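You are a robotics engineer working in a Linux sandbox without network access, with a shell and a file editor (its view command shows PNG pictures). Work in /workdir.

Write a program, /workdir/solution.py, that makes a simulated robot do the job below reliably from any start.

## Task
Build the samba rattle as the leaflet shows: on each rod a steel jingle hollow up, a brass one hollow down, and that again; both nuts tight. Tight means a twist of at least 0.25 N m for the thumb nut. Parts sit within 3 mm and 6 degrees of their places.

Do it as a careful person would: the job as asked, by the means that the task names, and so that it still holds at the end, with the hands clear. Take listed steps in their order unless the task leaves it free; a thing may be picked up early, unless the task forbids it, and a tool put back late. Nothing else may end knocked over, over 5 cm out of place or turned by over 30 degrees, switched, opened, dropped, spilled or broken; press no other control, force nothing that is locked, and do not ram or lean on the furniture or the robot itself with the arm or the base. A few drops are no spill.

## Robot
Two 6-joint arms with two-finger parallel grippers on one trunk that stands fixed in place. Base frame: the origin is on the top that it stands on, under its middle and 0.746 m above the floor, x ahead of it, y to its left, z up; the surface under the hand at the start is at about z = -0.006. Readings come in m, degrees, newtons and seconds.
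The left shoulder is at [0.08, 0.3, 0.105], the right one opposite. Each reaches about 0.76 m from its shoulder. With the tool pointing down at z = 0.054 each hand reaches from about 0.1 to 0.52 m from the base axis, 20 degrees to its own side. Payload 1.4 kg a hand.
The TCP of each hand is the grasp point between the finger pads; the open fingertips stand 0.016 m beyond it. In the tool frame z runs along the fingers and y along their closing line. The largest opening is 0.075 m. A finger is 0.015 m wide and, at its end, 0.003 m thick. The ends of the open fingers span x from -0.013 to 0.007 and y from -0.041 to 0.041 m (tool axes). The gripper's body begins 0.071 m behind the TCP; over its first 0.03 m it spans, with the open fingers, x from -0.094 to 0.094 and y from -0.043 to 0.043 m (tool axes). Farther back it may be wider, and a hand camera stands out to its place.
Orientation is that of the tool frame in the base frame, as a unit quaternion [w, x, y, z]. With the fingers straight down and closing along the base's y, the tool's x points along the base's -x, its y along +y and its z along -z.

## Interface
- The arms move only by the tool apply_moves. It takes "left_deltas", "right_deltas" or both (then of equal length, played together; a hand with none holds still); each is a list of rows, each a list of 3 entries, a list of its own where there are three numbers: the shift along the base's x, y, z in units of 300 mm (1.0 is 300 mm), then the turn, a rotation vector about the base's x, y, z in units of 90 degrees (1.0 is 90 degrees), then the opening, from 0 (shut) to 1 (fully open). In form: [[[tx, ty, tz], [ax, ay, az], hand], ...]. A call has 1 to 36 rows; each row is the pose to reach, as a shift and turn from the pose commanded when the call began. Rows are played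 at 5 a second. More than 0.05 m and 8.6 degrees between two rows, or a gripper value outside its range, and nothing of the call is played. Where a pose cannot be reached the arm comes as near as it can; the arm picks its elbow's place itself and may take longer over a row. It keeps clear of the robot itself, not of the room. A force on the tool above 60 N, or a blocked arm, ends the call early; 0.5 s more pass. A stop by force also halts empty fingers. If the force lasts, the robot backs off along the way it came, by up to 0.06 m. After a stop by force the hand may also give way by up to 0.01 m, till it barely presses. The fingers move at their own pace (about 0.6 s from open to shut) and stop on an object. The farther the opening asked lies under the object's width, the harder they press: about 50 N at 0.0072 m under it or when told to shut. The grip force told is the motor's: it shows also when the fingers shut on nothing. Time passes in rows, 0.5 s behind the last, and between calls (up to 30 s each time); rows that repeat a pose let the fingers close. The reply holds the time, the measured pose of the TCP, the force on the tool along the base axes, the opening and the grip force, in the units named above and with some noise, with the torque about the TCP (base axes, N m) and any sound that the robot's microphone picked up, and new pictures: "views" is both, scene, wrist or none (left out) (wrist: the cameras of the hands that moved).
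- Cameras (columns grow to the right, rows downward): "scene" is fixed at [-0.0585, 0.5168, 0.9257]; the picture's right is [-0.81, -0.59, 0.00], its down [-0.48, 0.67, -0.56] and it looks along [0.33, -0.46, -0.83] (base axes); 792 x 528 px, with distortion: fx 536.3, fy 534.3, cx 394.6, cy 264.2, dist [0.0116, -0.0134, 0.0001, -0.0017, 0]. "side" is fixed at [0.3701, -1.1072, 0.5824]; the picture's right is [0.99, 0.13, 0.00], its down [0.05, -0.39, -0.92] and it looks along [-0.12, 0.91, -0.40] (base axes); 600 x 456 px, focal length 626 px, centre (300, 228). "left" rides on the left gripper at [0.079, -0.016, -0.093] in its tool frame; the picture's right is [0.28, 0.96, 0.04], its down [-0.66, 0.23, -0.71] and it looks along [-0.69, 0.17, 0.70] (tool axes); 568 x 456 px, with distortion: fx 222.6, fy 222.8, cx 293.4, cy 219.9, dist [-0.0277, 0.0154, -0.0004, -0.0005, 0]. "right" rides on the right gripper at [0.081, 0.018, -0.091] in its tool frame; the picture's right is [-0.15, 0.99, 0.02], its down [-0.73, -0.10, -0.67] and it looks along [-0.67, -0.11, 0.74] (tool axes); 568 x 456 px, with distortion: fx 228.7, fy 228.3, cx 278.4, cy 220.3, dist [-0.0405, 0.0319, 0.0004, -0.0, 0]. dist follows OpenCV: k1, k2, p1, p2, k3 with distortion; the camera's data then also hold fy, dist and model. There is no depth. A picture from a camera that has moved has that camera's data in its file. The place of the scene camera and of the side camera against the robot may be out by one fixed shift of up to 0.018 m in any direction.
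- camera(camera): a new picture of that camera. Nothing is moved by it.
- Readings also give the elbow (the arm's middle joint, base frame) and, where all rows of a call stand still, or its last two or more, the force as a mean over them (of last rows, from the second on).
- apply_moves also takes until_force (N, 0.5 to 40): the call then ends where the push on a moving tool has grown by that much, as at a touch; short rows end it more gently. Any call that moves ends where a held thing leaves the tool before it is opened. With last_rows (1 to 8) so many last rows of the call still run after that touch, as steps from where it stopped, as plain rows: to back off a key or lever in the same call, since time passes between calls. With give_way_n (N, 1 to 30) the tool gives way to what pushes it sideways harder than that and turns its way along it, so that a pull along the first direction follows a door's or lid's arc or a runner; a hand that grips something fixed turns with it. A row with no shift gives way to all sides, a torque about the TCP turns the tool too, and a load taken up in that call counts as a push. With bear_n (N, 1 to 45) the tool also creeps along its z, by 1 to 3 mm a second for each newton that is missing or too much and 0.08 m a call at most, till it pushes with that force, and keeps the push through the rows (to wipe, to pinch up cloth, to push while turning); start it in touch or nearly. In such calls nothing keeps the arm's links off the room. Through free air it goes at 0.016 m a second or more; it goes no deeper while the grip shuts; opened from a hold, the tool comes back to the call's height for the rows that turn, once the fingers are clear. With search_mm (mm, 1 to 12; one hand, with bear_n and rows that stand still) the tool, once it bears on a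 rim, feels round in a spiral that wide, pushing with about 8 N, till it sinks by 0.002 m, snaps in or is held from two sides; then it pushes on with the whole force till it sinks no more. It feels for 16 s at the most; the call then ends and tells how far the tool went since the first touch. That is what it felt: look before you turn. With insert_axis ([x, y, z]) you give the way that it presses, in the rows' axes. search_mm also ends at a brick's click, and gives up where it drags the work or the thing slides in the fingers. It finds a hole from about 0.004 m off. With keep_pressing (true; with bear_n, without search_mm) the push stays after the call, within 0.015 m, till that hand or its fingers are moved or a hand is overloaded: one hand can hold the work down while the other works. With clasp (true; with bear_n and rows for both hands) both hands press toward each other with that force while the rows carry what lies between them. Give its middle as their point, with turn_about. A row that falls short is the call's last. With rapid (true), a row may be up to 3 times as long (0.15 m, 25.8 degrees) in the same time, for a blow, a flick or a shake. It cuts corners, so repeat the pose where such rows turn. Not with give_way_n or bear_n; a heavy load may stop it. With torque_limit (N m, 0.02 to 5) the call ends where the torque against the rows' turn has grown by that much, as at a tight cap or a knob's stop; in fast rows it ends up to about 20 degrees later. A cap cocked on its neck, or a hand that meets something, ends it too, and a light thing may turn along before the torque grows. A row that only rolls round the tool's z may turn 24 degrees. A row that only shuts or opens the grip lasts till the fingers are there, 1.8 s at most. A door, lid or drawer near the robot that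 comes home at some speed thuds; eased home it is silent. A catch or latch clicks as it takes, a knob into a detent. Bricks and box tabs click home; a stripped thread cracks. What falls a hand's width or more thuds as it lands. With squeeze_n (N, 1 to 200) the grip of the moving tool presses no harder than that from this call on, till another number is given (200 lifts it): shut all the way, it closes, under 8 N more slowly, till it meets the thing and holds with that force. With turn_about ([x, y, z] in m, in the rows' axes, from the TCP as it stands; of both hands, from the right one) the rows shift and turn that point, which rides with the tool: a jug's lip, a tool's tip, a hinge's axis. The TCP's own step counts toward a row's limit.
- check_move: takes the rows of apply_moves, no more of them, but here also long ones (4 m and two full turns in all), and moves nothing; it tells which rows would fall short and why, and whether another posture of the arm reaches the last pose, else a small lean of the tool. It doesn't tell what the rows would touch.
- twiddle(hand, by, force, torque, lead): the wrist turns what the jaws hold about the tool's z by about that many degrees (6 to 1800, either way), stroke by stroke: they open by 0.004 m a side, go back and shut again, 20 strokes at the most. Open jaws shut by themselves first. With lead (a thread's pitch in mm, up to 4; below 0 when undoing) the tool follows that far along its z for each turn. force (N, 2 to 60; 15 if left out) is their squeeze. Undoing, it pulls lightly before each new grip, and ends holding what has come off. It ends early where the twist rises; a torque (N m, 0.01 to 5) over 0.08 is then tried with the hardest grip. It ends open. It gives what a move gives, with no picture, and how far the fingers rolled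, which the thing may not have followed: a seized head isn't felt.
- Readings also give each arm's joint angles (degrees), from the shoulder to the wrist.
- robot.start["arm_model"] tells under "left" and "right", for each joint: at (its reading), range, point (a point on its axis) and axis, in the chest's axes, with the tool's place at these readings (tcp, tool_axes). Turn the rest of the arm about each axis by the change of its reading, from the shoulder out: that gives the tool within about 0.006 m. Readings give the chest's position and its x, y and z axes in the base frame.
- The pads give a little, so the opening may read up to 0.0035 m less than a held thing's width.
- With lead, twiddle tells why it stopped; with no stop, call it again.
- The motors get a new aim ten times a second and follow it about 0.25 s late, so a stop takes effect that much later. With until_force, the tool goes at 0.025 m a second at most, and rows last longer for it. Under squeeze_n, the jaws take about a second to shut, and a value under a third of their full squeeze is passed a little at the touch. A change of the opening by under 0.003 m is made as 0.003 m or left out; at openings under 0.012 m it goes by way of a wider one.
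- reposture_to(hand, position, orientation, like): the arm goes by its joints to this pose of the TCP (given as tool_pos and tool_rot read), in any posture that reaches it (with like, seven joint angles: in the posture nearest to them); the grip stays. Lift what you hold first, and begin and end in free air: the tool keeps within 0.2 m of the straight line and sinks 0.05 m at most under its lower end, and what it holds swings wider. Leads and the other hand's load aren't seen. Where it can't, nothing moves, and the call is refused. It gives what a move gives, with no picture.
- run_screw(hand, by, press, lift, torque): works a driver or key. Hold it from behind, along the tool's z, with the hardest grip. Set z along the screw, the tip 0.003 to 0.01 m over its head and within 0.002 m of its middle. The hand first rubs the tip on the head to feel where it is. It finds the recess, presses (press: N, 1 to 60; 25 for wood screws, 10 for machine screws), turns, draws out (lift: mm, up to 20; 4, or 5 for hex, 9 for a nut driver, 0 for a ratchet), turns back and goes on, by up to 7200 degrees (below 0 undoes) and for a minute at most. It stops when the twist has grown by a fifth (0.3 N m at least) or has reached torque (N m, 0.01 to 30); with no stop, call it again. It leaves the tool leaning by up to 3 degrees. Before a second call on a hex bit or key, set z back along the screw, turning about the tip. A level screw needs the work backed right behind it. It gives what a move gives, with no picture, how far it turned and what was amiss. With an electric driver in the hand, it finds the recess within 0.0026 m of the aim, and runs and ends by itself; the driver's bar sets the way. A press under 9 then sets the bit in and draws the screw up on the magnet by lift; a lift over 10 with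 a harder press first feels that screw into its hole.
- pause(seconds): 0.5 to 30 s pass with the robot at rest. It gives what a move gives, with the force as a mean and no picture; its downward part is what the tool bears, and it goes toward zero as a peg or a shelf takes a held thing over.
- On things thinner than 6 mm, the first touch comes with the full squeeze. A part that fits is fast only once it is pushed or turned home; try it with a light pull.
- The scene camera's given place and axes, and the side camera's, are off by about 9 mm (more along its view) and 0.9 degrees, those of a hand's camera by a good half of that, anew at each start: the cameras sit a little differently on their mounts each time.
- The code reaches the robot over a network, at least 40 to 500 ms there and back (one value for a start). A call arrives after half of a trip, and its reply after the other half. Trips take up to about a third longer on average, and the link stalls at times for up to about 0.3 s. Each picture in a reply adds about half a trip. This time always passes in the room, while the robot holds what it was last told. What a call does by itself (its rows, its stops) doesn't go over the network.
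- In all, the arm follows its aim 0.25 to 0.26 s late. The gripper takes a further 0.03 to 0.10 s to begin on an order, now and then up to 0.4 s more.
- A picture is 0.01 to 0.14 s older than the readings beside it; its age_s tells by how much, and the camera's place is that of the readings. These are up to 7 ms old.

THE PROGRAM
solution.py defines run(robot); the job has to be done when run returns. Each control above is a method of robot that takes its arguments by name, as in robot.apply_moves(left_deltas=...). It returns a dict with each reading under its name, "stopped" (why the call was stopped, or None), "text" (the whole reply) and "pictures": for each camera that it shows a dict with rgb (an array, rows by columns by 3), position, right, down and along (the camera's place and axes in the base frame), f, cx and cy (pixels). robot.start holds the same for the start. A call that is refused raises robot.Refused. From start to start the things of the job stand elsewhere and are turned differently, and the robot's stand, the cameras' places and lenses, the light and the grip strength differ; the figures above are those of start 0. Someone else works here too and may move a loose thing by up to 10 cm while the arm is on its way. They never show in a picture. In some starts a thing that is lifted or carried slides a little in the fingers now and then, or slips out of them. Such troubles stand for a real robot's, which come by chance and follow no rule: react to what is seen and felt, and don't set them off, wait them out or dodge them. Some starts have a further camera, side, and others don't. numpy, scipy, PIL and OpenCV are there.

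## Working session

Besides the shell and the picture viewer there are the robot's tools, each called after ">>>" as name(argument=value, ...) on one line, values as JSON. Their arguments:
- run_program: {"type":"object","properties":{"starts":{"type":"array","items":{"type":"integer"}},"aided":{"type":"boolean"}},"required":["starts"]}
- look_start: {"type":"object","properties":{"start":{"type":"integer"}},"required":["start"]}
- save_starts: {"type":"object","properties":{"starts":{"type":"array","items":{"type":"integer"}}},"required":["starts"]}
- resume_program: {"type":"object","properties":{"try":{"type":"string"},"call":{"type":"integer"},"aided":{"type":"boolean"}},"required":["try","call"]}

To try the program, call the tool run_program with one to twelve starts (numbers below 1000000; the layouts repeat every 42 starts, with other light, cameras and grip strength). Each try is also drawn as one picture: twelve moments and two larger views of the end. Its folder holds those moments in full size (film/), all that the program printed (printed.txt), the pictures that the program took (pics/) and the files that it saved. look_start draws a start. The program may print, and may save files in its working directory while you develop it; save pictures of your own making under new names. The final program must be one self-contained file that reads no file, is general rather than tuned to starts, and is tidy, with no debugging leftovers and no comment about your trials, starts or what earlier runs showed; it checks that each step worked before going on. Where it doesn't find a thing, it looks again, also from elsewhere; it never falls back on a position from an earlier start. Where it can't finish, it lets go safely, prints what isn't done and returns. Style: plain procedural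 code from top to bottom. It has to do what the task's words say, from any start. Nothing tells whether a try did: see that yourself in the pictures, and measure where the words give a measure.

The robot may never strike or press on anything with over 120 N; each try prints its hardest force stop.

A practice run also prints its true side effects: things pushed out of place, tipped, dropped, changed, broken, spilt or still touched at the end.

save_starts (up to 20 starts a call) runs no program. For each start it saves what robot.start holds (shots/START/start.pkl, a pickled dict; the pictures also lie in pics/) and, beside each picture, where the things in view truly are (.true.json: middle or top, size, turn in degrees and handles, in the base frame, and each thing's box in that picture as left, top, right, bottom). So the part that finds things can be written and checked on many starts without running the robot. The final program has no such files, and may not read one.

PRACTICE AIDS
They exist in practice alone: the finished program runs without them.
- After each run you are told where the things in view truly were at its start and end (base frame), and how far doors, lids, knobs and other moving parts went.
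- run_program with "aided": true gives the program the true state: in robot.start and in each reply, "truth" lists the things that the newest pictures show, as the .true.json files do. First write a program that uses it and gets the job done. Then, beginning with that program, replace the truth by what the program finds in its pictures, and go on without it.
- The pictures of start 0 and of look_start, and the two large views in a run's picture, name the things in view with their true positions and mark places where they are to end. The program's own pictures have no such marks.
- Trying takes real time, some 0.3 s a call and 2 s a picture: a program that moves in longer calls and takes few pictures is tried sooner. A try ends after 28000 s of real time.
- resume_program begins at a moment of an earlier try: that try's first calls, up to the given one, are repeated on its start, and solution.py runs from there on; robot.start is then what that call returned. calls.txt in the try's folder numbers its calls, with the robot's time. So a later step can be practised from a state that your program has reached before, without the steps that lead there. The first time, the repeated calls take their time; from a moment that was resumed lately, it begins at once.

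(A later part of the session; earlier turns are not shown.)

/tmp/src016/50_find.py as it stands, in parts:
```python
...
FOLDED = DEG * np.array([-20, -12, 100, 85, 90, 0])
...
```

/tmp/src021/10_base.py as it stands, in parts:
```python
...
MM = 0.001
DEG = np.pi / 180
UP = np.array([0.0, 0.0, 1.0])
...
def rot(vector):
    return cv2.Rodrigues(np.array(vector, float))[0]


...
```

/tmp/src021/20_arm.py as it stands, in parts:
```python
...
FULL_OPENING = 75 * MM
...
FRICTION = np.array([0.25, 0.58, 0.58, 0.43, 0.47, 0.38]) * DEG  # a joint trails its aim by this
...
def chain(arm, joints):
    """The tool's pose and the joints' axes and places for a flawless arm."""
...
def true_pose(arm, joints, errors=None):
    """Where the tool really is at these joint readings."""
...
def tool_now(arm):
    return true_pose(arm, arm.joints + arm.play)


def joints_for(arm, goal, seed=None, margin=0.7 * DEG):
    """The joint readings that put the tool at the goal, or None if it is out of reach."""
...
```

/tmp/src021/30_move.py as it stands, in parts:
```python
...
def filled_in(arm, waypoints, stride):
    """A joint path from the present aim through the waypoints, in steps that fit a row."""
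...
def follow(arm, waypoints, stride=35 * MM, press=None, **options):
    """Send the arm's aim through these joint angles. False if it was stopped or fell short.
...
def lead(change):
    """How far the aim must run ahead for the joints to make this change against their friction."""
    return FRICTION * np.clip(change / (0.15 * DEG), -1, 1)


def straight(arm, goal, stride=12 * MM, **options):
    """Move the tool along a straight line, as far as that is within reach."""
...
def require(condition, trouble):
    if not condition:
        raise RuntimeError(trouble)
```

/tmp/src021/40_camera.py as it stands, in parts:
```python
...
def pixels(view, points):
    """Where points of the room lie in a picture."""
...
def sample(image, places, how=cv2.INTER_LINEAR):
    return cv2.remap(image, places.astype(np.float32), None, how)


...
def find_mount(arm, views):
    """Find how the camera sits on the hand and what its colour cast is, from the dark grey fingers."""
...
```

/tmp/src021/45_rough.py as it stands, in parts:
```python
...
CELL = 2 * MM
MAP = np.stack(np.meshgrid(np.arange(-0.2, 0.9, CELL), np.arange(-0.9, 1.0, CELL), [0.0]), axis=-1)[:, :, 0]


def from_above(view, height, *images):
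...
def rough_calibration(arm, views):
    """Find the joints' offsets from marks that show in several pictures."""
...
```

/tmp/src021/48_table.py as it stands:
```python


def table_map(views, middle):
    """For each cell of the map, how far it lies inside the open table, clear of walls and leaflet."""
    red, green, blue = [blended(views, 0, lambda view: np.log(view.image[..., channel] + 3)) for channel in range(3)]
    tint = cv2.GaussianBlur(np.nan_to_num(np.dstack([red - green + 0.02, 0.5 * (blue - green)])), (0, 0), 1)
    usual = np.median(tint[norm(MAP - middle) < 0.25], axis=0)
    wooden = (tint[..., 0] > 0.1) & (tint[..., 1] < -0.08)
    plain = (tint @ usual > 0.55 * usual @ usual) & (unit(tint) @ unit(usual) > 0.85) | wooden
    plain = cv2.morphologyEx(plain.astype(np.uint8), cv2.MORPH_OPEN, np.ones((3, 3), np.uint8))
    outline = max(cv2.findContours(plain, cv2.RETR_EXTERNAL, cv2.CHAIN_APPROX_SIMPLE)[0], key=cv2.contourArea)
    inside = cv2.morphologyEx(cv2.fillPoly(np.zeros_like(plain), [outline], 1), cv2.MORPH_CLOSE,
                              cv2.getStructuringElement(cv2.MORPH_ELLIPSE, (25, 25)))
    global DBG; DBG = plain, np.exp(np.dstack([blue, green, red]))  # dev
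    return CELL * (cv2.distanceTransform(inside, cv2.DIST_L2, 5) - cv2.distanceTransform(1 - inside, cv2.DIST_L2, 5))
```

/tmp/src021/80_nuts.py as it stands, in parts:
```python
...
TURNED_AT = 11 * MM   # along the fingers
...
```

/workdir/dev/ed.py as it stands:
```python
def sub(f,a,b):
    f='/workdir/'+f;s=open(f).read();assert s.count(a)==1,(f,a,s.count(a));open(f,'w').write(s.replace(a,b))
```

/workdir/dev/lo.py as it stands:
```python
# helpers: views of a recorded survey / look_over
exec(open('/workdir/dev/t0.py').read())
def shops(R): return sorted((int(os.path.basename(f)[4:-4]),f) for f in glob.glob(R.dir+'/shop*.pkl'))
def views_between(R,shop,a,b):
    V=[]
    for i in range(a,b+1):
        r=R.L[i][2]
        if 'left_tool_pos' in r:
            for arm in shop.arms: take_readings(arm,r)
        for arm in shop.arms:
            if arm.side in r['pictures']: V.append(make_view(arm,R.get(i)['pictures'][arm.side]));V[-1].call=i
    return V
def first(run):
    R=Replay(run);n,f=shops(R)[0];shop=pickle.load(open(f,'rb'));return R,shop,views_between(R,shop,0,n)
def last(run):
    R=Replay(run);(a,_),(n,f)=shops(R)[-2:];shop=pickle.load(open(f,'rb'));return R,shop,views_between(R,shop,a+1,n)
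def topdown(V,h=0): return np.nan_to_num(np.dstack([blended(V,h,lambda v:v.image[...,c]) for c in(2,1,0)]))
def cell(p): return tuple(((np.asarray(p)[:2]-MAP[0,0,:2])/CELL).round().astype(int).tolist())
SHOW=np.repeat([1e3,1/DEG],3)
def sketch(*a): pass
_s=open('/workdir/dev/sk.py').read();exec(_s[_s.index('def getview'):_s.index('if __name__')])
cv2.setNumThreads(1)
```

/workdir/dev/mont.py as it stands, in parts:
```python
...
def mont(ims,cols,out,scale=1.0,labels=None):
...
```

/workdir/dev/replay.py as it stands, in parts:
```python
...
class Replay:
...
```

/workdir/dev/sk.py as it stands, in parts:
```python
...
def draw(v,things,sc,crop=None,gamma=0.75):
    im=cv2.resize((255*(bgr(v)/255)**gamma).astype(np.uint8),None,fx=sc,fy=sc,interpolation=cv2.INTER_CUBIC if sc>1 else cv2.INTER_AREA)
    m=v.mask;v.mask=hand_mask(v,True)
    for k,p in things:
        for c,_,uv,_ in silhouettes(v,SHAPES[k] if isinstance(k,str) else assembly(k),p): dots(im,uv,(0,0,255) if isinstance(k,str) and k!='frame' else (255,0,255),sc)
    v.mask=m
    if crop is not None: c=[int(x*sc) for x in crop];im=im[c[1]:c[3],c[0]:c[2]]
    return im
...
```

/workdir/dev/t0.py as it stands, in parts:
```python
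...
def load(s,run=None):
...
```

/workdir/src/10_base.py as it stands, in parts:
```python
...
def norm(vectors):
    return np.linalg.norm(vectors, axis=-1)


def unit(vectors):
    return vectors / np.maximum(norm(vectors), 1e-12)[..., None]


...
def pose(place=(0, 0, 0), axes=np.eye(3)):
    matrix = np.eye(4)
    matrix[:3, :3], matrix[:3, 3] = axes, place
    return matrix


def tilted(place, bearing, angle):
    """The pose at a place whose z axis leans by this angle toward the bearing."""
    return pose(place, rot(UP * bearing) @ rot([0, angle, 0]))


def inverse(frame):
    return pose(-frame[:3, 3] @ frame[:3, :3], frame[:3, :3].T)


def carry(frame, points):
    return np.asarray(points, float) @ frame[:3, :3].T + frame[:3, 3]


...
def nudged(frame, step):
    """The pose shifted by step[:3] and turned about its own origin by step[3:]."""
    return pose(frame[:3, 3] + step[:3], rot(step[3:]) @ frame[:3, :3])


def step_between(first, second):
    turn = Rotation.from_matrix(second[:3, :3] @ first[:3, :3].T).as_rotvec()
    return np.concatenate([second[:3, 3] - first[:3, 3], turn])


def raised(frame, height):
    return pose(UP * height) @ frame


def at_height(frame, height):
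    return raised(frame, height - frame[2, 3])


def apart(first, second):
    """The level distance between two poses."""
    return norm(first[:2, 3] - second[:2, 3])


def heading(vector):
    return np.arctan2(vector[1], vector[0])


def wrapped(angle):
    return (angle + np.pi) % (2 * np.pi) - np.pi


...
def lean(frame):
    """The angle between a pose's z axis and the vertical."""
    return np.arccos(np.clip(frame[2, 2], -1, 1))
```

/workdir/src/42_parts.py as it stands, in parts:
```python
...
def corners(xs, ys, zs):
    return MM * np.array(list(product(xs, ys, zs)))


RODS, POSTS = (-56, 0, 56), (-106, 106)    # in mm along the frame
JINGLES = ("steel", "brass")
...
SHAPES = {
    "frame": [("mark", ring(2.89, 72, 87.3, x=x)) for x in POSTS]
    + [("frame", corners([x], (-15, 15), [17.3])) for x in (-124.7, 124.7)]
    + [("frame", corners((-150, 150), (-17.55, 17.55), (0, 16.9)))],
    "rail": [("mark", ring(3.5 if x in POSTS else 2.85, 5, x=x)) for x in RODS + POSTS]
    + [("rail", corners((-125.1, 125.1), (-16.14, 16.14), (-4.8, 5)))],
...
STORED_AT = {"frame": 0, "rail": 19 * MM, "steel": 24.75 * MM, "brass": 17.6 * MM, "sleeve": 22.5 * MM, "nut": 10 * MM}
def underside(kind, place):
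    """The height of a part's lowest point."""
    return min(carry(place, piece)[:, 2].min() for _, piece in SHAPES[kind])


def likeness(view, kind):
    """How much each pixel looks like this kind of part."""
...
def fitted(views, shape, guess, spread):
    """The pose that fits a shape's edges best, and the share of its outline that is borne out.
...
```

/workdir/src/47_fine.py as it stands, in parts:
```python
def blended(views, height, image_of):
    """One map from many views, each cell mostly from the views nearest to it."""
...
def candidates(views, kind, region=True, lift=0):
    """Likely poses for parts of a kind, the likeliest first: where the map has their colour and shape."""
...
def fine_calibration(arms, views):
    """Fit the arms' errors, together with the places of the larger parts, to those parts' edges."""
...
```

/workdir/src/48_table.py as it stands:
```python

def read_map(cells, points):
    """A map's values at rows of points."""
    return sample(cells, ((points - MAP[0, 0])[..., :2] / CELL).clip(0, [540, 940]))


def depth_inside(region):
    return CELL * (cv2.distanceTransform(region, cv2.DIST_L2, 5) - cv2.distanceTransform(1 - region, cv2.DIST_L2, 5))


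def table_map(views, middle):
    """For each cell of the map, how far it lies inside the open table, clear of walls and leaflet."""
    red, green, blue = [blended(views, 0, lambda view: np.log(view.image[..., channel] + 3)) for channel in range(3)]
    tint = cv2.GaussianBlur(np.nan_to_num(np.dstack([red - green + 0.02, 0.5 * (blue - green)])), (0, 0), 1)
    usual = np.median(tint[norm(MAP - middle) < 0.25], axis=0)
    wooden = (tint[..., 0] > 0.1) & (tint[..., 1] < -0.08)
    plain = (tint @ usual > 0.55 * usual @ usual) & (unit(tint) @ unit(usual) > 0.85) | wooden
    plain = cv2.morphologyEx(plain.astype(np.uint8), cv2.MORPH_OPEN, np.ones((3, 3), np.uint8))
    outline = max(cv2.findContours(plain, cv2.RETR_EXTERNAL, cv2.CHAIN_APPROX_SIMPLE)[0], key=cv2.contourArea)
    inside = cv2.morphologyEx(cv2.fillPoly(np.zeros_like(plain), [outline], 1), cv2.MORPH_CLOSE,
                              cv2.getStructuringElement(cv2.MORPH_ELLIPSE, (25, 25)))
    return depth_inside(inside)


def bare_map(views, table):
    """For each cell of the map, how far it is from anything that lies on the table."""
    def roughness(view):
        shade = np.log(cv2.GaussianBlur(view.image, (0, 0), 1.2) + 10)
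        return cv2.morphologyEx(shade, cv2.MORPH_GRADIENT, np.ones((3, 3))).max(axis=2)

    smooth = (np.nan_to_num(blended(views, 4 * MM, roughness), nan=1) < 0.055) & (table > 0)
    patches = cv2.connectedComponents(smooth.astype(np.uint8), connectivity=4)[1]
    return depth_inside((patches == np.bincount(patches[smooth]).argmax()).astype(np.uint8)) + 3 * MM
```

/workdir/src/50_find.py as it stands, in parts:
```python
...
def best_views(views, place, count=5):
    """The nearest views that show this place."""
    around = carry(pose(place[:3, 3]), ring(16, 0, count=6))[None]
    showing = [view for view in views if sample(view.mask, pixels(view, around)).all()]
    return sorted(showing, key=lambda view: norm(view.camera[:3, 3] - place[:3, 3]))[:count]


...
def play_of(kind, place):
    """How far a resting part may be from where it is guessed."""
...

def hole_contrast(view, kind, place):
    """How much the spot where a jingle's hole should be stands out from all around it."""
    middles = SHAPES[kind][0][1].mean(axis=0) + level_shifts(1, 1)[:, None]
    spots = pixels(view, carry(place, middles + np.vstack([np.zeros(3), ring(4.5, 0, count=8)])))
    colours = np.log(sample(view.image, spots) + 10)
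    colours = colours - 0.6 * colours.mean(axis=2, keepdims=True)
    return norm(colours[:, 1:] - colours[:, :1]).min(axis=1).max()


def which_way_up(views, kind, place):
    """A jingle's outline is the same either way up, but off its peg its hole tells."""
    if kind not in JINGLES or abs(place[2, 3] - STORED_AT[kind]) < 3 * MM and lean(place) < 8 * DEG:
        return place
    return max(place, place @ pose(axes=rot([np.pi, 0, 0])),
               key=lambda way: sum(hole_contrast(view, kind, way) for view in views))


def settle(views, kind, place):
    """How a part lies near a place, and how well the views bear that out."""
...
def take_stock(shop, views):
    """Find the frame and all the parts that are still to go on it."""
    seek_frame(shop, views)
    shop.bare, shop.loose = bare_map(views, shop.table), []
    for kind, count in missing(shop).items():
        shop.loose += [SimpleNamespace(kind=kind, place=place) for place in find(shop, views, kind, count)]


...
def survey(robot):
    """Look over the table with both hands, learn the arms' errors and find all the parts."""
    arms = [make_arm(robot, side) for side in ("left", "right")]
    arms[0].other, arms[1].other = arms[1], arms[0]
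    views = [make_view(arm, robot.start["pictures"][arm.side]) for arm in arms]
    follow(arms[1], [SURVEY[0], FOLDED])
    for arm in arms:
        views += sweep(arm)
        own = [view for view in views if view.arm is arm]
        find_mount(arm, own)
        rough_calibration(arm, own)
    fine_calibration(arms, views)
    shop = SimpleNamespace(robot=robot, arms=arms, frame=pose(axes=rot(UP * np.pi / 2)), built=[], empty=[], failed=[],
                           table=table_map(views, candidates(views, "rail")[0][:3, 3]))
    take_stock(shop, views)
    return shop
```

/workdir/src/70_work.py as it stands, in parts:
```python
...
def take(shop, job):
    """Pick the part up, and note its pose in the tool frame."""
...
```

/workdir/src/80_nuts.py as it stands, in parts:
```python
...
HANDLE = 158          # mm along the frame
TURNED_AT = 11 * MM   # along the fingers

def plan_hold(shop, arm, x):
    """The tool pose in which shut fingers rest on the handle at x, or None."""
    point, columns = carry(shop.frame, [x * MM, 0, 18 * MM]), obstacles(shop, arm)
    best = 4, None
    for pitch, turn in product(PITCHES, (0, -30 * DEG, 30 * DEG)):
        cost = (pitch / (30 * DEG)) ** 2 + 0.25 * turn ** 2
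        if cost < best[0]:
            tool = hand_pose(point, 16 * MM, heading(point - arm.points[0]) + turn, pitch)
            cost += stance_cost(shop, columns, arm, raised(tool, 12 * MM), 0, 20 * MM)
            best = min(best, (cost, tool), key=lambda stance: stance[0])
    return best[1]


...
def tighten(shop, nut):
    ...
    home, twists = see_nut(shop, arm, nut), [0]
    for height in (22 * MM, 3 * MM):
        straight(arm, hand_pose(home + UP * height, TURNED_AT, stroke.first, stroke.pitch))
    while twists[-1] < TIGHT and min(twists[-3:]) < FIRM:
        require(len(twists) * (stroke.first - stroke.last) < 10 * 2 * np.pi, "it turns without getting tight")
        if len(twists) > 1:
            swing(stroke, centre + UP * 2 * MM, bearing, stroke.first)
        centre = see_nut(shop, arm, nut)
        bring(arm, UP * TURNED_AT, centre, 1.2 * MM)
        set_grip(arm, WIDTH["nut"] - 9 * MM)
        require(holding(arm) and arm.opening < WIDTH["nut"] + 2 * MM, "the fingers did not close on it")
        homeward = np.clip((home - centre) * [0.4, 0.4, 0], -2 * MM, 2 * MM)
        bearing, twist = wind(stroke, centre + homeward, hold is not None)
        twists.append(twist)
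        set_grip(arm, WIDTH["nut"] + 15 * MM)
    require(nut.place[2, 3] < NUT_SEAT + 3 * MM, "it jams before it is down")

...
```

View /tmp/a.png

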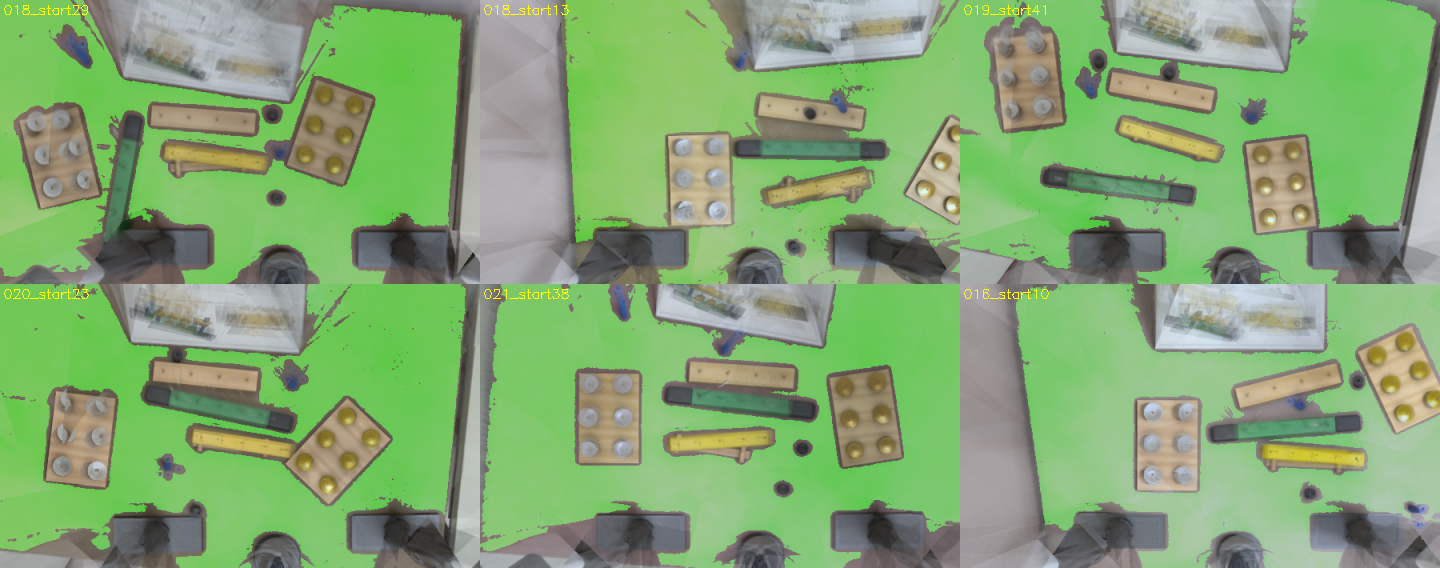

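```bash
cd /workdir && python3 - <<'E'
exec(open('dev/ed.py').read())
open('src/48_table.py','w').write('''

def read_map(cells, points):
    """A map's values at rows of points."""
    return sample(cells, ((points - MAP[0, 0])[..., :2] / CELL).clip(0, [540, 940]))


def depth_inside(region, gaps):
    """How far each cell lies inside a region, once gaps of so many cells in it are closed."""
    region = cv2.morphologyEx(region, cv2.MORPH_CLOSE, cv2.getStructuringElement(cv2.MORPH_ELLIPSE, (gaps, gaps)))
    return CELL * (cv2.distanceTransform(region, cv2.DIST_L2, 5) - cv2.distanceTransform(1 - region, cv2.DIST_L2, 5))


def roughness(view):
    shade = np.log(cv2.GaussianBlur(view.image, (0, 0), 1.2) + 10)
    return cv2.morphologyEx(shade, cv2.MORPH_GRADIENT, np.ones((3, 3))).max(axis=2)


def bare_map(views):
    """For each cell of the map, how far it is from anything that lies on the table."""
    rough = np.nan_to_num(blended(views, 4 * MM, roughness), nan=1)
    smooth = rough < max(0.055, 2 * np.percentile(rough[MIDDLE], 30))
    patches = cv2.connectedComponents(smooth.astype(np.uint8), connectivity=4)[1]
    return depth_inside((patches == np.bincount(patches[smooth & MIDDLE]).argmax()).astype(np.uint8), 5) + 3 * MM


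def table_map(views):
    """For each cell of the map, how far it lies inside the open table, clear of walls and leaflet."""
    red, green, blue = [blended(views, 0, lambda view: np.log(view.image[..., channel] + 3)) for channel in range(3)]
    tint = cv2.GaussianBlur(np.nan_to_num(np.dstack([red - green + 0.02, 0.5 * (blue - green)])), (0, 0), 1)
    bare = bare_map(views) > 4 * MM
    usual = np.median(tint[bare & MIDDLE], axis=0)
    wooden = (tint[..., 0] > 0.1) & (tint[..., 1] < -0.08)
    plain = (tint @ usual > 0.55 * usual @ usual) & (unit(tint) @ unit(usual) > 0.85) | wooden | bare
    plain = cv2.morphologyEx(plain.astype(np.uint8), cv2.MORPH_OPEN, np.ones((3, 3), np.uint8))
    outline = max(cv2.findContours(plain, cv2.RETR_EXTERNAL, cv2.CHAIN_APPROX_SIMPLE)[0], key=cv2.contourArea)
    return depth_inside(cv2.fillPoly(np.zeros_like(plain), [outline], 1), 25)
''')
sub('src/45_rough.py','''axis=-1)[:, :, 0]
''','''axis=-1)[:, :, 0]
MIDDLE = norm((MAP - [0.3, 0, 0]) / [0.2, 0.45, 1]) < 1    # the cells right ahead of the arms
''')
f='src/50_find.py'
sub(f,'''table_map(views, candidates(views, "rail")[0][:3, 3]))
    take_stock(shop, views)
''','''table_map(views))
    take_stock(shop, views)
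    shop.pegs = [part.place for part in shop.loose if on_peg(part.kind, part.place)]
''')
sub(f,'''    if kind not in JINGLES or abs(place[2, 3] - STORED_AT[kind]) < 3 * MM and lean(place) < 8 * DEG:
''','''    if kind not in JINGLES or on_peg(kind, place):
''')
sub(f,'''def hole_contrast(''','''def on_peg(kind, place):
    return kind in JINGLES and abs(place[2, 3] - STORED_AT[kind]) < 3 * MM and lean(place) < 8 * DEG


def hole_contrast(''')
sub(f,'''stands out from all around it."""''','''stands out from all around it. In a bowl it is fainter."""''')
sub(f,'''.min(axis=1).max()
''','''.min(axis=1).max() + 0.1 * (middles[0, 0, 2] * place[2, 2] < 0)
''')
open('src/60_plan.py','w').write('''

# ---------------------------------------------------------------- room for the hands

CARRY_HEIGHT = 150 * MM

# The hand as balls: x, y, z and radius. A finger's y is measured outward from its pad.
FINGER_BALLS = MM * np.array([[5, 1.5, 13, 3], [-3, 1.5, 13, 3], [4, 2, 3, 4], [-12, 2, 3, 4], [3, 3, -9, 5],
                              [-20, 3, -9, 5], [1, 6, -22, 7], [-28, 6, -22, 7], [0, 10, -40, 10], [-20, 10, -40, 10],
                              [-42, 10, -42, 10], [0, 16, -60, 11], [-48, 16, -58, 11]])
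BODY_BALLS = MM * np.array([[x, y, -78, 14] for x in (-78, -42, -8) for y in (-42, -14, 14, 42)]
                           + [[-44, 0, -120, 36], [15, 0, -115, 12], [45, 0, -115, 12], [88, 0, -103, 26]])
WRIST_BALLS = MM * np.array([[-100, 0, -190, 36]])

# The robot's mast and foot plates as upright columns: x, y, top and radius.
ROBOT_COLUMNS = MM * np.array([[0, 0, 60, 48], [0, 0, 1000, 28]] + [
    [x, side * y, 20, 12] for x in (36, 60, 84) for y in range(212, 389, 22) for side in (1, -1)])


def hand_balls(arm, joints, opening):
    fingers = [(FINGER_BALLS + [0, opening / 2, 0, 0]) * [1, side, 1, 1] for side in (1, -1)]
    balls, tool = np.vstack(fingers + [BODY_BALLS, arm.load]), true_pose(arm, joints)
    wrist = tool @ inverse(chain(arm, joints)[0]) @ chain(arm, joints * [1, 1, 1, 1, 1, 0])[0]
    centres = np.vstack([carry(tool, balls[:, :3]), carry(wrist, WRIST_BALLS[:, :3])])
    return centres, np.r_[balls[:, 3], WRIST_BALLS[:, 3]]


def columns_of(kind, place):
    """A thing as upright columns."""
    if kind == "frame":
        local = [(x, 0, 18, 19) for x in range(-168, 169, 14)]
        local += [(x, 0, 74, 2) for x in RODS] + [(x, 0, 89, 3) for x in POSTS]
    elif kind == "rail":
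        local = [(x, 0, 5, 17) for x in range(-112, 113, 14)]
    elif kind == "sleeve":
        local = [(0, z, 8, 9) for z in (-15, 0, 15)]
    else:
        local = [{"nut": (0, 0, 10, 13), "peg": (0, 0, 0, 6)}.get(kind, (0, 0, 3, 22))]
    x, z, top, radius = MM * np.array(local).T
    return np.c_[carry(place, np.c_[x, 0 * x, z]) + top[:, None] * UP, radius]


def obstacles(shop, arm, without=None):
    """The columns that an arm has to keep off: the parts, the robot's stands and the other arm."""
    things = [("frame", shop.frame)] * (without is None or without.kind != "frame")
    things += [("peg", place) for place in shop.pegs]
    things += [(part.kind, part.place) for part in shop.loose if part is not without]
    things += [(part.kind, shop.frame @ part.place) for part in shop.built if part is not without]
    centres, radii = hand_balls(arm.other, arm.other.rest, 0)
    links = chain(arm.other, arm.other.rest)[2]
    links = np.vstack([links, np.linspace(links[1], links[2], 5), np.linspace(links[2], links[3], 5)])
    return np.vstack([columns_of(*thing) for thing in things] + [
        ROBOT_COLUMNS, np.c_[centres, radii], np.c_[links + UP * 55 * MM, np.full(len(links), 55 * MM)]])


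def lack(room, wanted):
    return max(0, 1 - room / wanted)


def strain(arm, joints):
    """How near the arm is to being stretched out, or the hand to its own arm; over 1 it is hard to steer."""
    centres, radii = hand_balls(arm, joints, FULL_OPENING)
    base, shoulder, elbow = chain(arm, joints)[2][:3]
    links = np.vstack([np.linspace(base * [1, 1, 0], shoulder, 6), np.linspace(shoulder, elbow, 12)])
    room = (norm(centres[:, None] - links).min(axis=1) - radii).min() - 45 * MM
    return lack(joints[2] - 26 * DEG, 20 * DEG) ** 2 + 2 * lack(room, 25 * MM) ** 2


def crowding(shop, columns, arm, joints, opening):
    """How badly the hand at these joint angles crowds things, walls and leaflet; over 1 it may touch."""
    centres, radii = hand_balls(arm, joints, opening)
    beside = norm(centres[:, None, :2] - columns[:, :2]) - columns[:, 3]
    over = centres[:, 2:] - columns[:, 2]
    gaps = np.hypot(beside.clip(0), over.clip(0)) + np.maximum(beside, over).clip(None, 0)
    things = (gaps.min(axis=1) - radii).min()
    ground = (centres[:, 2] - 1.5 * radii).min() + 5 * MM
    boards = np.hypot(read_map(shop.bare, centres[None])[0].clip(0), (centres[:, 2] - 12 * MM).clip(0)) - radii
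    walls = (read_map(shop.table, centres[None])[0] - radii + 0.1 * centres[:, 2]).min()
    return (2 * lack(things, 9 * MM) ** 2 + lack(ground, 2 * MM) + lack(boards[radii > 9 * MM].min(), 12 * MM) ** 2
            + lack(walls, 25 * MM))


def carry_height(tool):
    """A hand that is pitched far over hangs lower than its fingers."""
    return CARRY_HEIGHT + 1.4 * MM * max(0, 135 - lean(tool) / DEG)


def overhead(arm, tool, height):
    """Joint angles at a height over a tool pose, with the hand tipped or moved outward as far as that takes."""
    high = at_height(tool, max(height, tool[2, 3]))
    outward = unit((high[:3, 3] - arm.points[0]) * [1, 1, 0])
    for shift, pitch in product(np.arange(0, 130, 15) * MM, np.arange(0, 45, 4) * DEG):
        joints = joints_for(arm, nudged(high, np.r_[outward * shift, np.cross(outward, UP) * pitch]), margin=1.5 * DEG)
        if joints is not None and strain(arm, joints) < 0.8:
            return joints
    return None


def travel(shop, arm, goal):
    """Go to these joint angles well above the table, by the way that has the most room."""
    columns, start = obstacles(shop, arm), arm.joints
    ways = [[goal], [np.r_[start[0], goal[1:]], goal], [np.r_[goal[0], start[1:]], goal],
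            [np.r_[start[0], FOLDED[1:5], start[5]], np.r_[goal[0], FOLDED[1:5], goal[5]], goal]]
    costs = [0.1 * len(way) + max(crowding(shop, columns, arm, joints, arm.grip) + max(0.8, strain(arm, joints))
                                  + max(0, CARRY_HEIGHT - 10 * MM - true_pose(arm, joints)[2, 3]) / (10 * MM)
                                  for joints in filled_in(arm, way, 40 * MM)) for way in ways]
    way = ways[np.argmin(costs)]
    if min(costs) > 1.6: note("TRAVEL", np.array(costs))  # dev
    if follow(arm, way[:-1] + [goal + lead(goal - start)]):    # a larger lag up here means that the aim was lost
        arm.aim = arm.joints + arm.drag + np.clip(arm.aim - arm.joints - arm.drag, -FRICTION, FRICTION)


def rise(arm, straight_up=25 * MM):
    """Lift the hand out from among the things, to the height at which it travels."""
    top = carry_height(tool_now(arm))
    if tool_now(arm)[2, 3] < top - 10 * MM:
        straight(arm, raised(tool_now(arm), straight_up))
        path = [overhead(arm, tool_now(arm), height) for height in (90 * MM, 120 * MM, top)]
        follow(arm, [joints + lead(joints - arm.joints) for joints in path if joints is not None] or [arm.joints])


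def park(shop, arm):
    if np.abs(arm.rest - arm.joints).max() > 3 * DEG:
        rise(arm)
        travel(shop, arm, arm.rest)


def come_over(shop, arm, tool, height):
    """Bring the hand to this height over a tool pose."""
    path = [overhead(arm, tool, max(height, level)) for level in (carry_height(tool), 110 * MM, 0)]
    require(all(joints is not None for joints in path), "the hand cannot get there")
    park(shop, arm.other)
    rise(arm)
    travel(shop, arm, path[0])
    require(np.abs(arm.joints - path[0]).max() < 3 * DEG, "the hand did not get there")
    if height < CARRY_HEIGHT:
        follow(arm, [joints + lead(joints - arm.joints) for joints in path[1:]], 14 * MM)


# ---------------------------------------------------------------- planning

WIDTH = {"steel": 43.5 * MM, "brass": 43.5 * MM, "sleeve": 17.5 * MM, "rail": 32 * MM, "nut": 25 * MM, "frame": 36 * MM}
HELD_AT = {"steel": 7 * MM, "brass": 7 * MM, "sleeve": 6 * MM, "rail": 8 * MM, "nut": 10 * MM, "frame": 20 * MM}
MOUTH = {"steel": -5 * MM, "brass": 3.5 * MM, "sleeve": -22.5 * MM, "rail": -5 * MM, "nut": -10 * MM}  # of its hole
PIN_TOP = {"steel": 72.8 * MM, "brass": 72.8 * MM, "sleeve": 87.5 * MM, "rail": 87.5 * MM, "nut": 87.5 * MM}
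DEPTH = {"steel": 26 * MM, "brass": 26 * MM, "sleeve": 36 * MM, "rail": 25.5 * MM, "nut": 8 * MM}  # where it is let go
PITCHES = np.array(sorted(range(-66, 49, 6), key=abs)) * DEG
PAD = np.array([point for point in corners(range(-18, 8), [0], np.arange(0, 16, 0.5))
                if point[2] - 1.1 * point[0] < 20.5 * MM])


def hand_pose(point, within, bearing, pitch):
    """The tool with a point of its own at a point of the room, facing the bearing and reaching out by the pitch."""
    return tilted(point, bearing, np.pi - pitch) @ pose(-within)


def pitch_for(upward):
    """The pitch at which this direction of the tool points up."""
    return np.arctan2(-upward[0], -upward[2])


def floor_under(kind, place):
    """The height of the table or board beside a part."""
    return underside(kind, place) * (underside(kind, place) < 11 * MM)


def grip_point(kind, place, pitch):
    """Where a part is held between the pads: as deep as usual, or as deep as the surface under it allows."""
    down, room = np.array([np.sin(pitch), 0, np.cos(pitch)]), place[2, 3] - floor_under(kind, place)
    lowest, usual = (PAD @ down).max(), UP * HELD_AT[kind]
    return usual if lowest - usual @ down < room else PAD[np.abs(lowest - PAD @ down - room) < 0.6 * MM].mean(axis=0)


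def stances(arm, kind, place, slant):
    """The costs, bearings and pitches of a hand on a part. The slant is its pitch once the part is upright."""
    ahead, toward, angle = heading(place[:3, 3] - arm.points[0]), heading(place[:3, 2]), lean(place)
    if kind in ("rail", "frame"):
        ways = [(heading(place[:3, 0]) + half, slant) for half in (0, np.pi)]
    elif np.sin(angle) < 0.18:
        ways = [(ahead + turn * DEG, wrapped(slant - np.pi * (angle > 1))) for turn in range(-105, 106, 15)]
    else:
        ways = [(toward + half, wrapped(slant - angle * np.cos(half) + end))
                for half in (0, np.pi) for end in ((0, np.pi) if kind == "sleeve" else [0])]
    easy = (42 if place[2, 3] - floor_under(kind, place) > 3 * MM else 18) * DEG
    return sorted((0.25 * wrapped(bearing - ahead) ** 2 + (pitch / easy) ** 2, bearing, pitch)
                  for bearing, pitch in ways if -68 * DEG < pitch < 50 * DEG)


def stance_cost(shop, columns, arm, tool, opening, lift):
    """What speaks against a tool pose, and against rising straight up from it."""
    cost = sum(other is arm and norm(step_between(tool, failed) / np.repeat([40 * MM, 25 * DEG], 3)) < 1
               for other, failed in shop.failed)
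    for height in (lift, 0):
        joints = joints_for(arm, raised(tool, height), margin=3 * DEG)
        if joints is None:
            return np.inf
        cost += crowding(shop, columns, arm, joints, opening) + strain(arm, joints)
    return cost


def best_stance(shop, job, place, lift, limit, within=None):
    """The cost and the tool pose of the best way under a limit to hold a job's part at a place."""
    best, columns = (limit, None), obstacles(shop, job.arm, without=job.part)
    for cost, bearing, pitch in stances(job.arm, job.kind, place, job.slant):
        if cost < best[0] and norm(place[:3, 3] - job.arm.points[0]) < 0.72:
            tool = hand_pose(place[:3, 3], grip_point(job.kind, place, pitch) if within is None else within,
                             bearing, pitch)
            cost += stance_cost(shop, columns, job.arm, tool, WIDTH[job.kind] + 13 * MM, lift)
            best = min(best, (cost, tool), key=lambda stance: stance[0])
    return best


def plan_move(shop, part, target, lift, slants=PITCHES):
    """The arm and the two tool poses with which to take a part and to leave it at the target, if one is given."""
    best = SimpleNamespace(cost=40, arm=None)
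    for slant, arm in product(slants, shop.arms):
        job = SimpleNamespace(arm=arm, kind=part.kind, part=part, slant=slant, target=target, lift=lift)
        spare = best.cost - (0 if target is None else min(stances(arm, job.kind, target, slant) + [(np.inf,)])[0])
        job.cost, job.take = best_stance(shop, job, part.place, 40 * MM, spare)
        if job.take is not None:
            job.within = carry(inverse(job.take), part.place[:3, 3])
            job.dbg = round(slant / DEG), round(pitch_for(job.take[2]) / DEG), round(float(job.cost), 2)  # dev
            if target is not None:
                leaving, job.leave = best_stance(shop, job, target, lift, best.cost - job.cost + 0.01, job.within)
                job.cost += leaving
            best = min(best, job, key=lambda plan: plan.cost)
    return best


def plan_fitting(shop, part, x):
    """The move that puts a part on the pin at x."""
    kind = part.kind
    job = plan_move(shop, part, shop.frame @ pose([x * MM, 0, PIN_TOP[kind] - DEPTH[kind] - MOUTH[kind]]),
                    DEPTH[kind] + 12 * MM)
    job.x = x
    return job


def in_turn(shop, kind):
    """The loose parts of a kind, the farthest from the frame first."""
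    return sorted((part for part in shop.loose if part.kind == kind), key=lambda part: -apart(part.place, shop.frame))


def next_job(shop, kind, pins):
    """Share the loose parts of a kind out among the pins, and give the easiest of these moves, if any."""
    jobs = [[plan_fitting(shop, part, x) for x in pins] for part in in_turn(shop, kind)[:len(pins)]]
    costs = np.array([[job.cost for job in row] for row in jobs]).reshape(-1, len(pins))
    shared = [jobs[row][column] for row, column in zip(*linear_sum_assignment(costs))]
    return min((job for job in shared if job.arm), key=lambda job: job.cost, default=None)
''')
f='src/80_nuts.py'
s=open(f).read()
s=s.replace('TURNED_AT = 11 * MM   # along the fingers','TURNED_AT = UP * 11 * MM   # in the tool frame').replace('UP * TURNED_AT','TURNED_AT').replace('hand_pose(point, 16 * MM,','hand_pose(point, UP * 16 * MM,')
open(f,'w').write(s)
E
cat > dev/mkshops.py <<'E'
# offline survey for all layouts -> dev/cache/shop<s>.pkl
exec(open('/workdir/dev/lo.py').read())
for s in list(range(42))[int(sys.argv[1])::2] if len(sys.argv)==2 else map(int,sys.argv[2:]):
    runs=[os.path.basename(d) for d in sorted(glob.glob(f'/workdir/runs/*_start{s}')) if os.path.exists(d+'/shop55.pkl')]
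    log=[]
    def note(*a): log.append(a)
    if runs: shop=survey(Replay(runs[-1]))
    else:
        R,arms,V,T=load(s);arms[0].other,arms[1].other=arms[::-1]
        for a in arms: find_mount(a,V[a.side]);rough_calibration(a,V[a.side])
        views=V['left']+V['right'];fine_calibration(arms,views)
        shop=SimpleNamespace(robot=R,arms=arms,frame=pose(axes=rot(UP*np.pi/2)),built=[],empty=[],failed=[],table=table_map(views));take_stock(shop,views)
        shop.pegs=[p.place for p in shop.loose if on_peg(p.kind,p.place)]
    shop.robot=None
    for a in shop.arms: a.robot=None;a.reply={};a.joints=a.aim=FOLDED
    pickle.dump(shop,open(f'/workdir/dev/cache/shop{s}.pkl','wb'))
    sup=[([l[-1] for l in log if l[0]=='find' and norm(l[2]*MM-p.place[:3,3])<1e-6][0],p.kind) for p in shop.loose]
    if len(shop.loose)!=17 or len(shop.pegs)!=12 or min(sup)[0]<0.55 or max(lean(p.place) for p in shop.loose)>0.1: print(s,len(shop.loose),len(shop.pegs),min(sup),[(p.kind,round(lean(p.place)/DEG)) for p in shop.loose if lean(p.place)>0.1],flush=True)
E
export OMP_NUM_THREADS=1 OPENBLAS_NUM_THREADS=1; python3 dev/mkshops.py 0 & python3 dev/mkshops.py 1; wait
```

```text
Traceback (most recent call last):
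  File "/workdir/dev/mkshops.py", line 7, in <module>
    if runs: shop=survey(Replay(runs[-1]))
                  ~~~~~~^^^^^^^^^^^^^^^^^^
  File "<string>", line 923, in survey
  File "<string>", line 894, in take_stock
TypeError: bare_map() takes 1 positional argument but 2 were given
Traceback (most recent call last):
  File "/workdir/dev/mkshops.py", line 7, in <module>
    if runs: shop=survey(Replay(runs[-1]))
                  ~~~~~~^^^^^^^^^^^^^^^^^^
  File "<string>", line 923, in survey
  File "<string>", line 894, in take_stock
TypeError: bare_map() takes 1 positional argument but 2 were given
```

```bash
cd /workdir && sed -i 's/bare_map(views, shop.table)/bare_map(views)/' src/50_find.py; export OMP_NUM_THREADS=1 OPENBLAS_NUM_THREADS=1; python3 dev/mkshops.py 0 & python3 dev/mkshops.py 1; wait
```

```text
9 17 11 (np.float64(0.55), 'brass') [('brass', 8)]
12 17 12 (np.float64(0.4), 'brass') []
13 17 11 (np.float64(0.55), 'brass') [('brass', 164)]
18 17 12 (np.float64(0.54), 'brass') []
22 17 12 (np.float64(0.67), 'brass') [('sleeve', 90)]
30 17 12 (np.float64(0.64), 'brass') [('nut', 90)]
33 17 12 (np.float64(0.52), 'brass') []
```

```bash
cd /workdir && cat > /tmp/t.py <<'E'
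exec(open('/workdir/dev/lo.py').read())
ims=[];names=[]
for s,run in((9,'019_start9'),(13,'018_start13'),(12,None)):
    shop=pickle.load(open(f'dev/cache/shop{s}.pkl','rb'))
    R=Replay(run or '007_start12');V=views_between(R,shop,0,55 if run else len(R.L)-1)
    fits=[(settle(best_views(V,p.place),'brass',pose(np.r_[p.place[:2,3],STORED_AT['brass']])),p) for p in shop.loose if p.kind=='brass']
    (q,sup),p=min(fits,key=lambda f:f[0][1]);g=pose(np.r_[q[:2,3],STORED_AT['brass']]);f=fitted(best_views(V,q),SHAPES['brass'],g,play_of('brass',g));print(s,q[:3,3]/MM,sup,f[0][:3,3]/MM,f[1])
    for v in best_views(V,q):
        u=pixels(v,q[:3,3]).clip(35,[533,421]).astype(int);c=[u[0]-35,u[1]-35,u[0]+35,u[1]+35];ims.append(draw(v,[('brass',q)],2,c,1));names.append(s)
        ims.append(cv2.resize(cv2.cvtColor((likeness(v,'brass')*255).astype(np.uint8),cv2.COLOR_GRAY2BGR)[c[1]:c[3],c[0]:c[2]],None,fx=2,fy=2));names.append('')
mont(ims,10,'/tmp/a.png',1,names)
E
python3 /tmp/t.py
```

```text
9 [ 192.13 -421.82   16.28] 0.5370370370370371 [ 192.27 -422.36   18.49] 0.5126582278481012
13 [ 205.12 -413.08   16.98] 0.5649717514124294 [ 204.95 -412.65   18.14] 0.519774011299435
12 [ 154.3  -223.83   16.31] 0.5746268656716418 [ 154.33 -223.75   16.43] 0.582089552238806
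```

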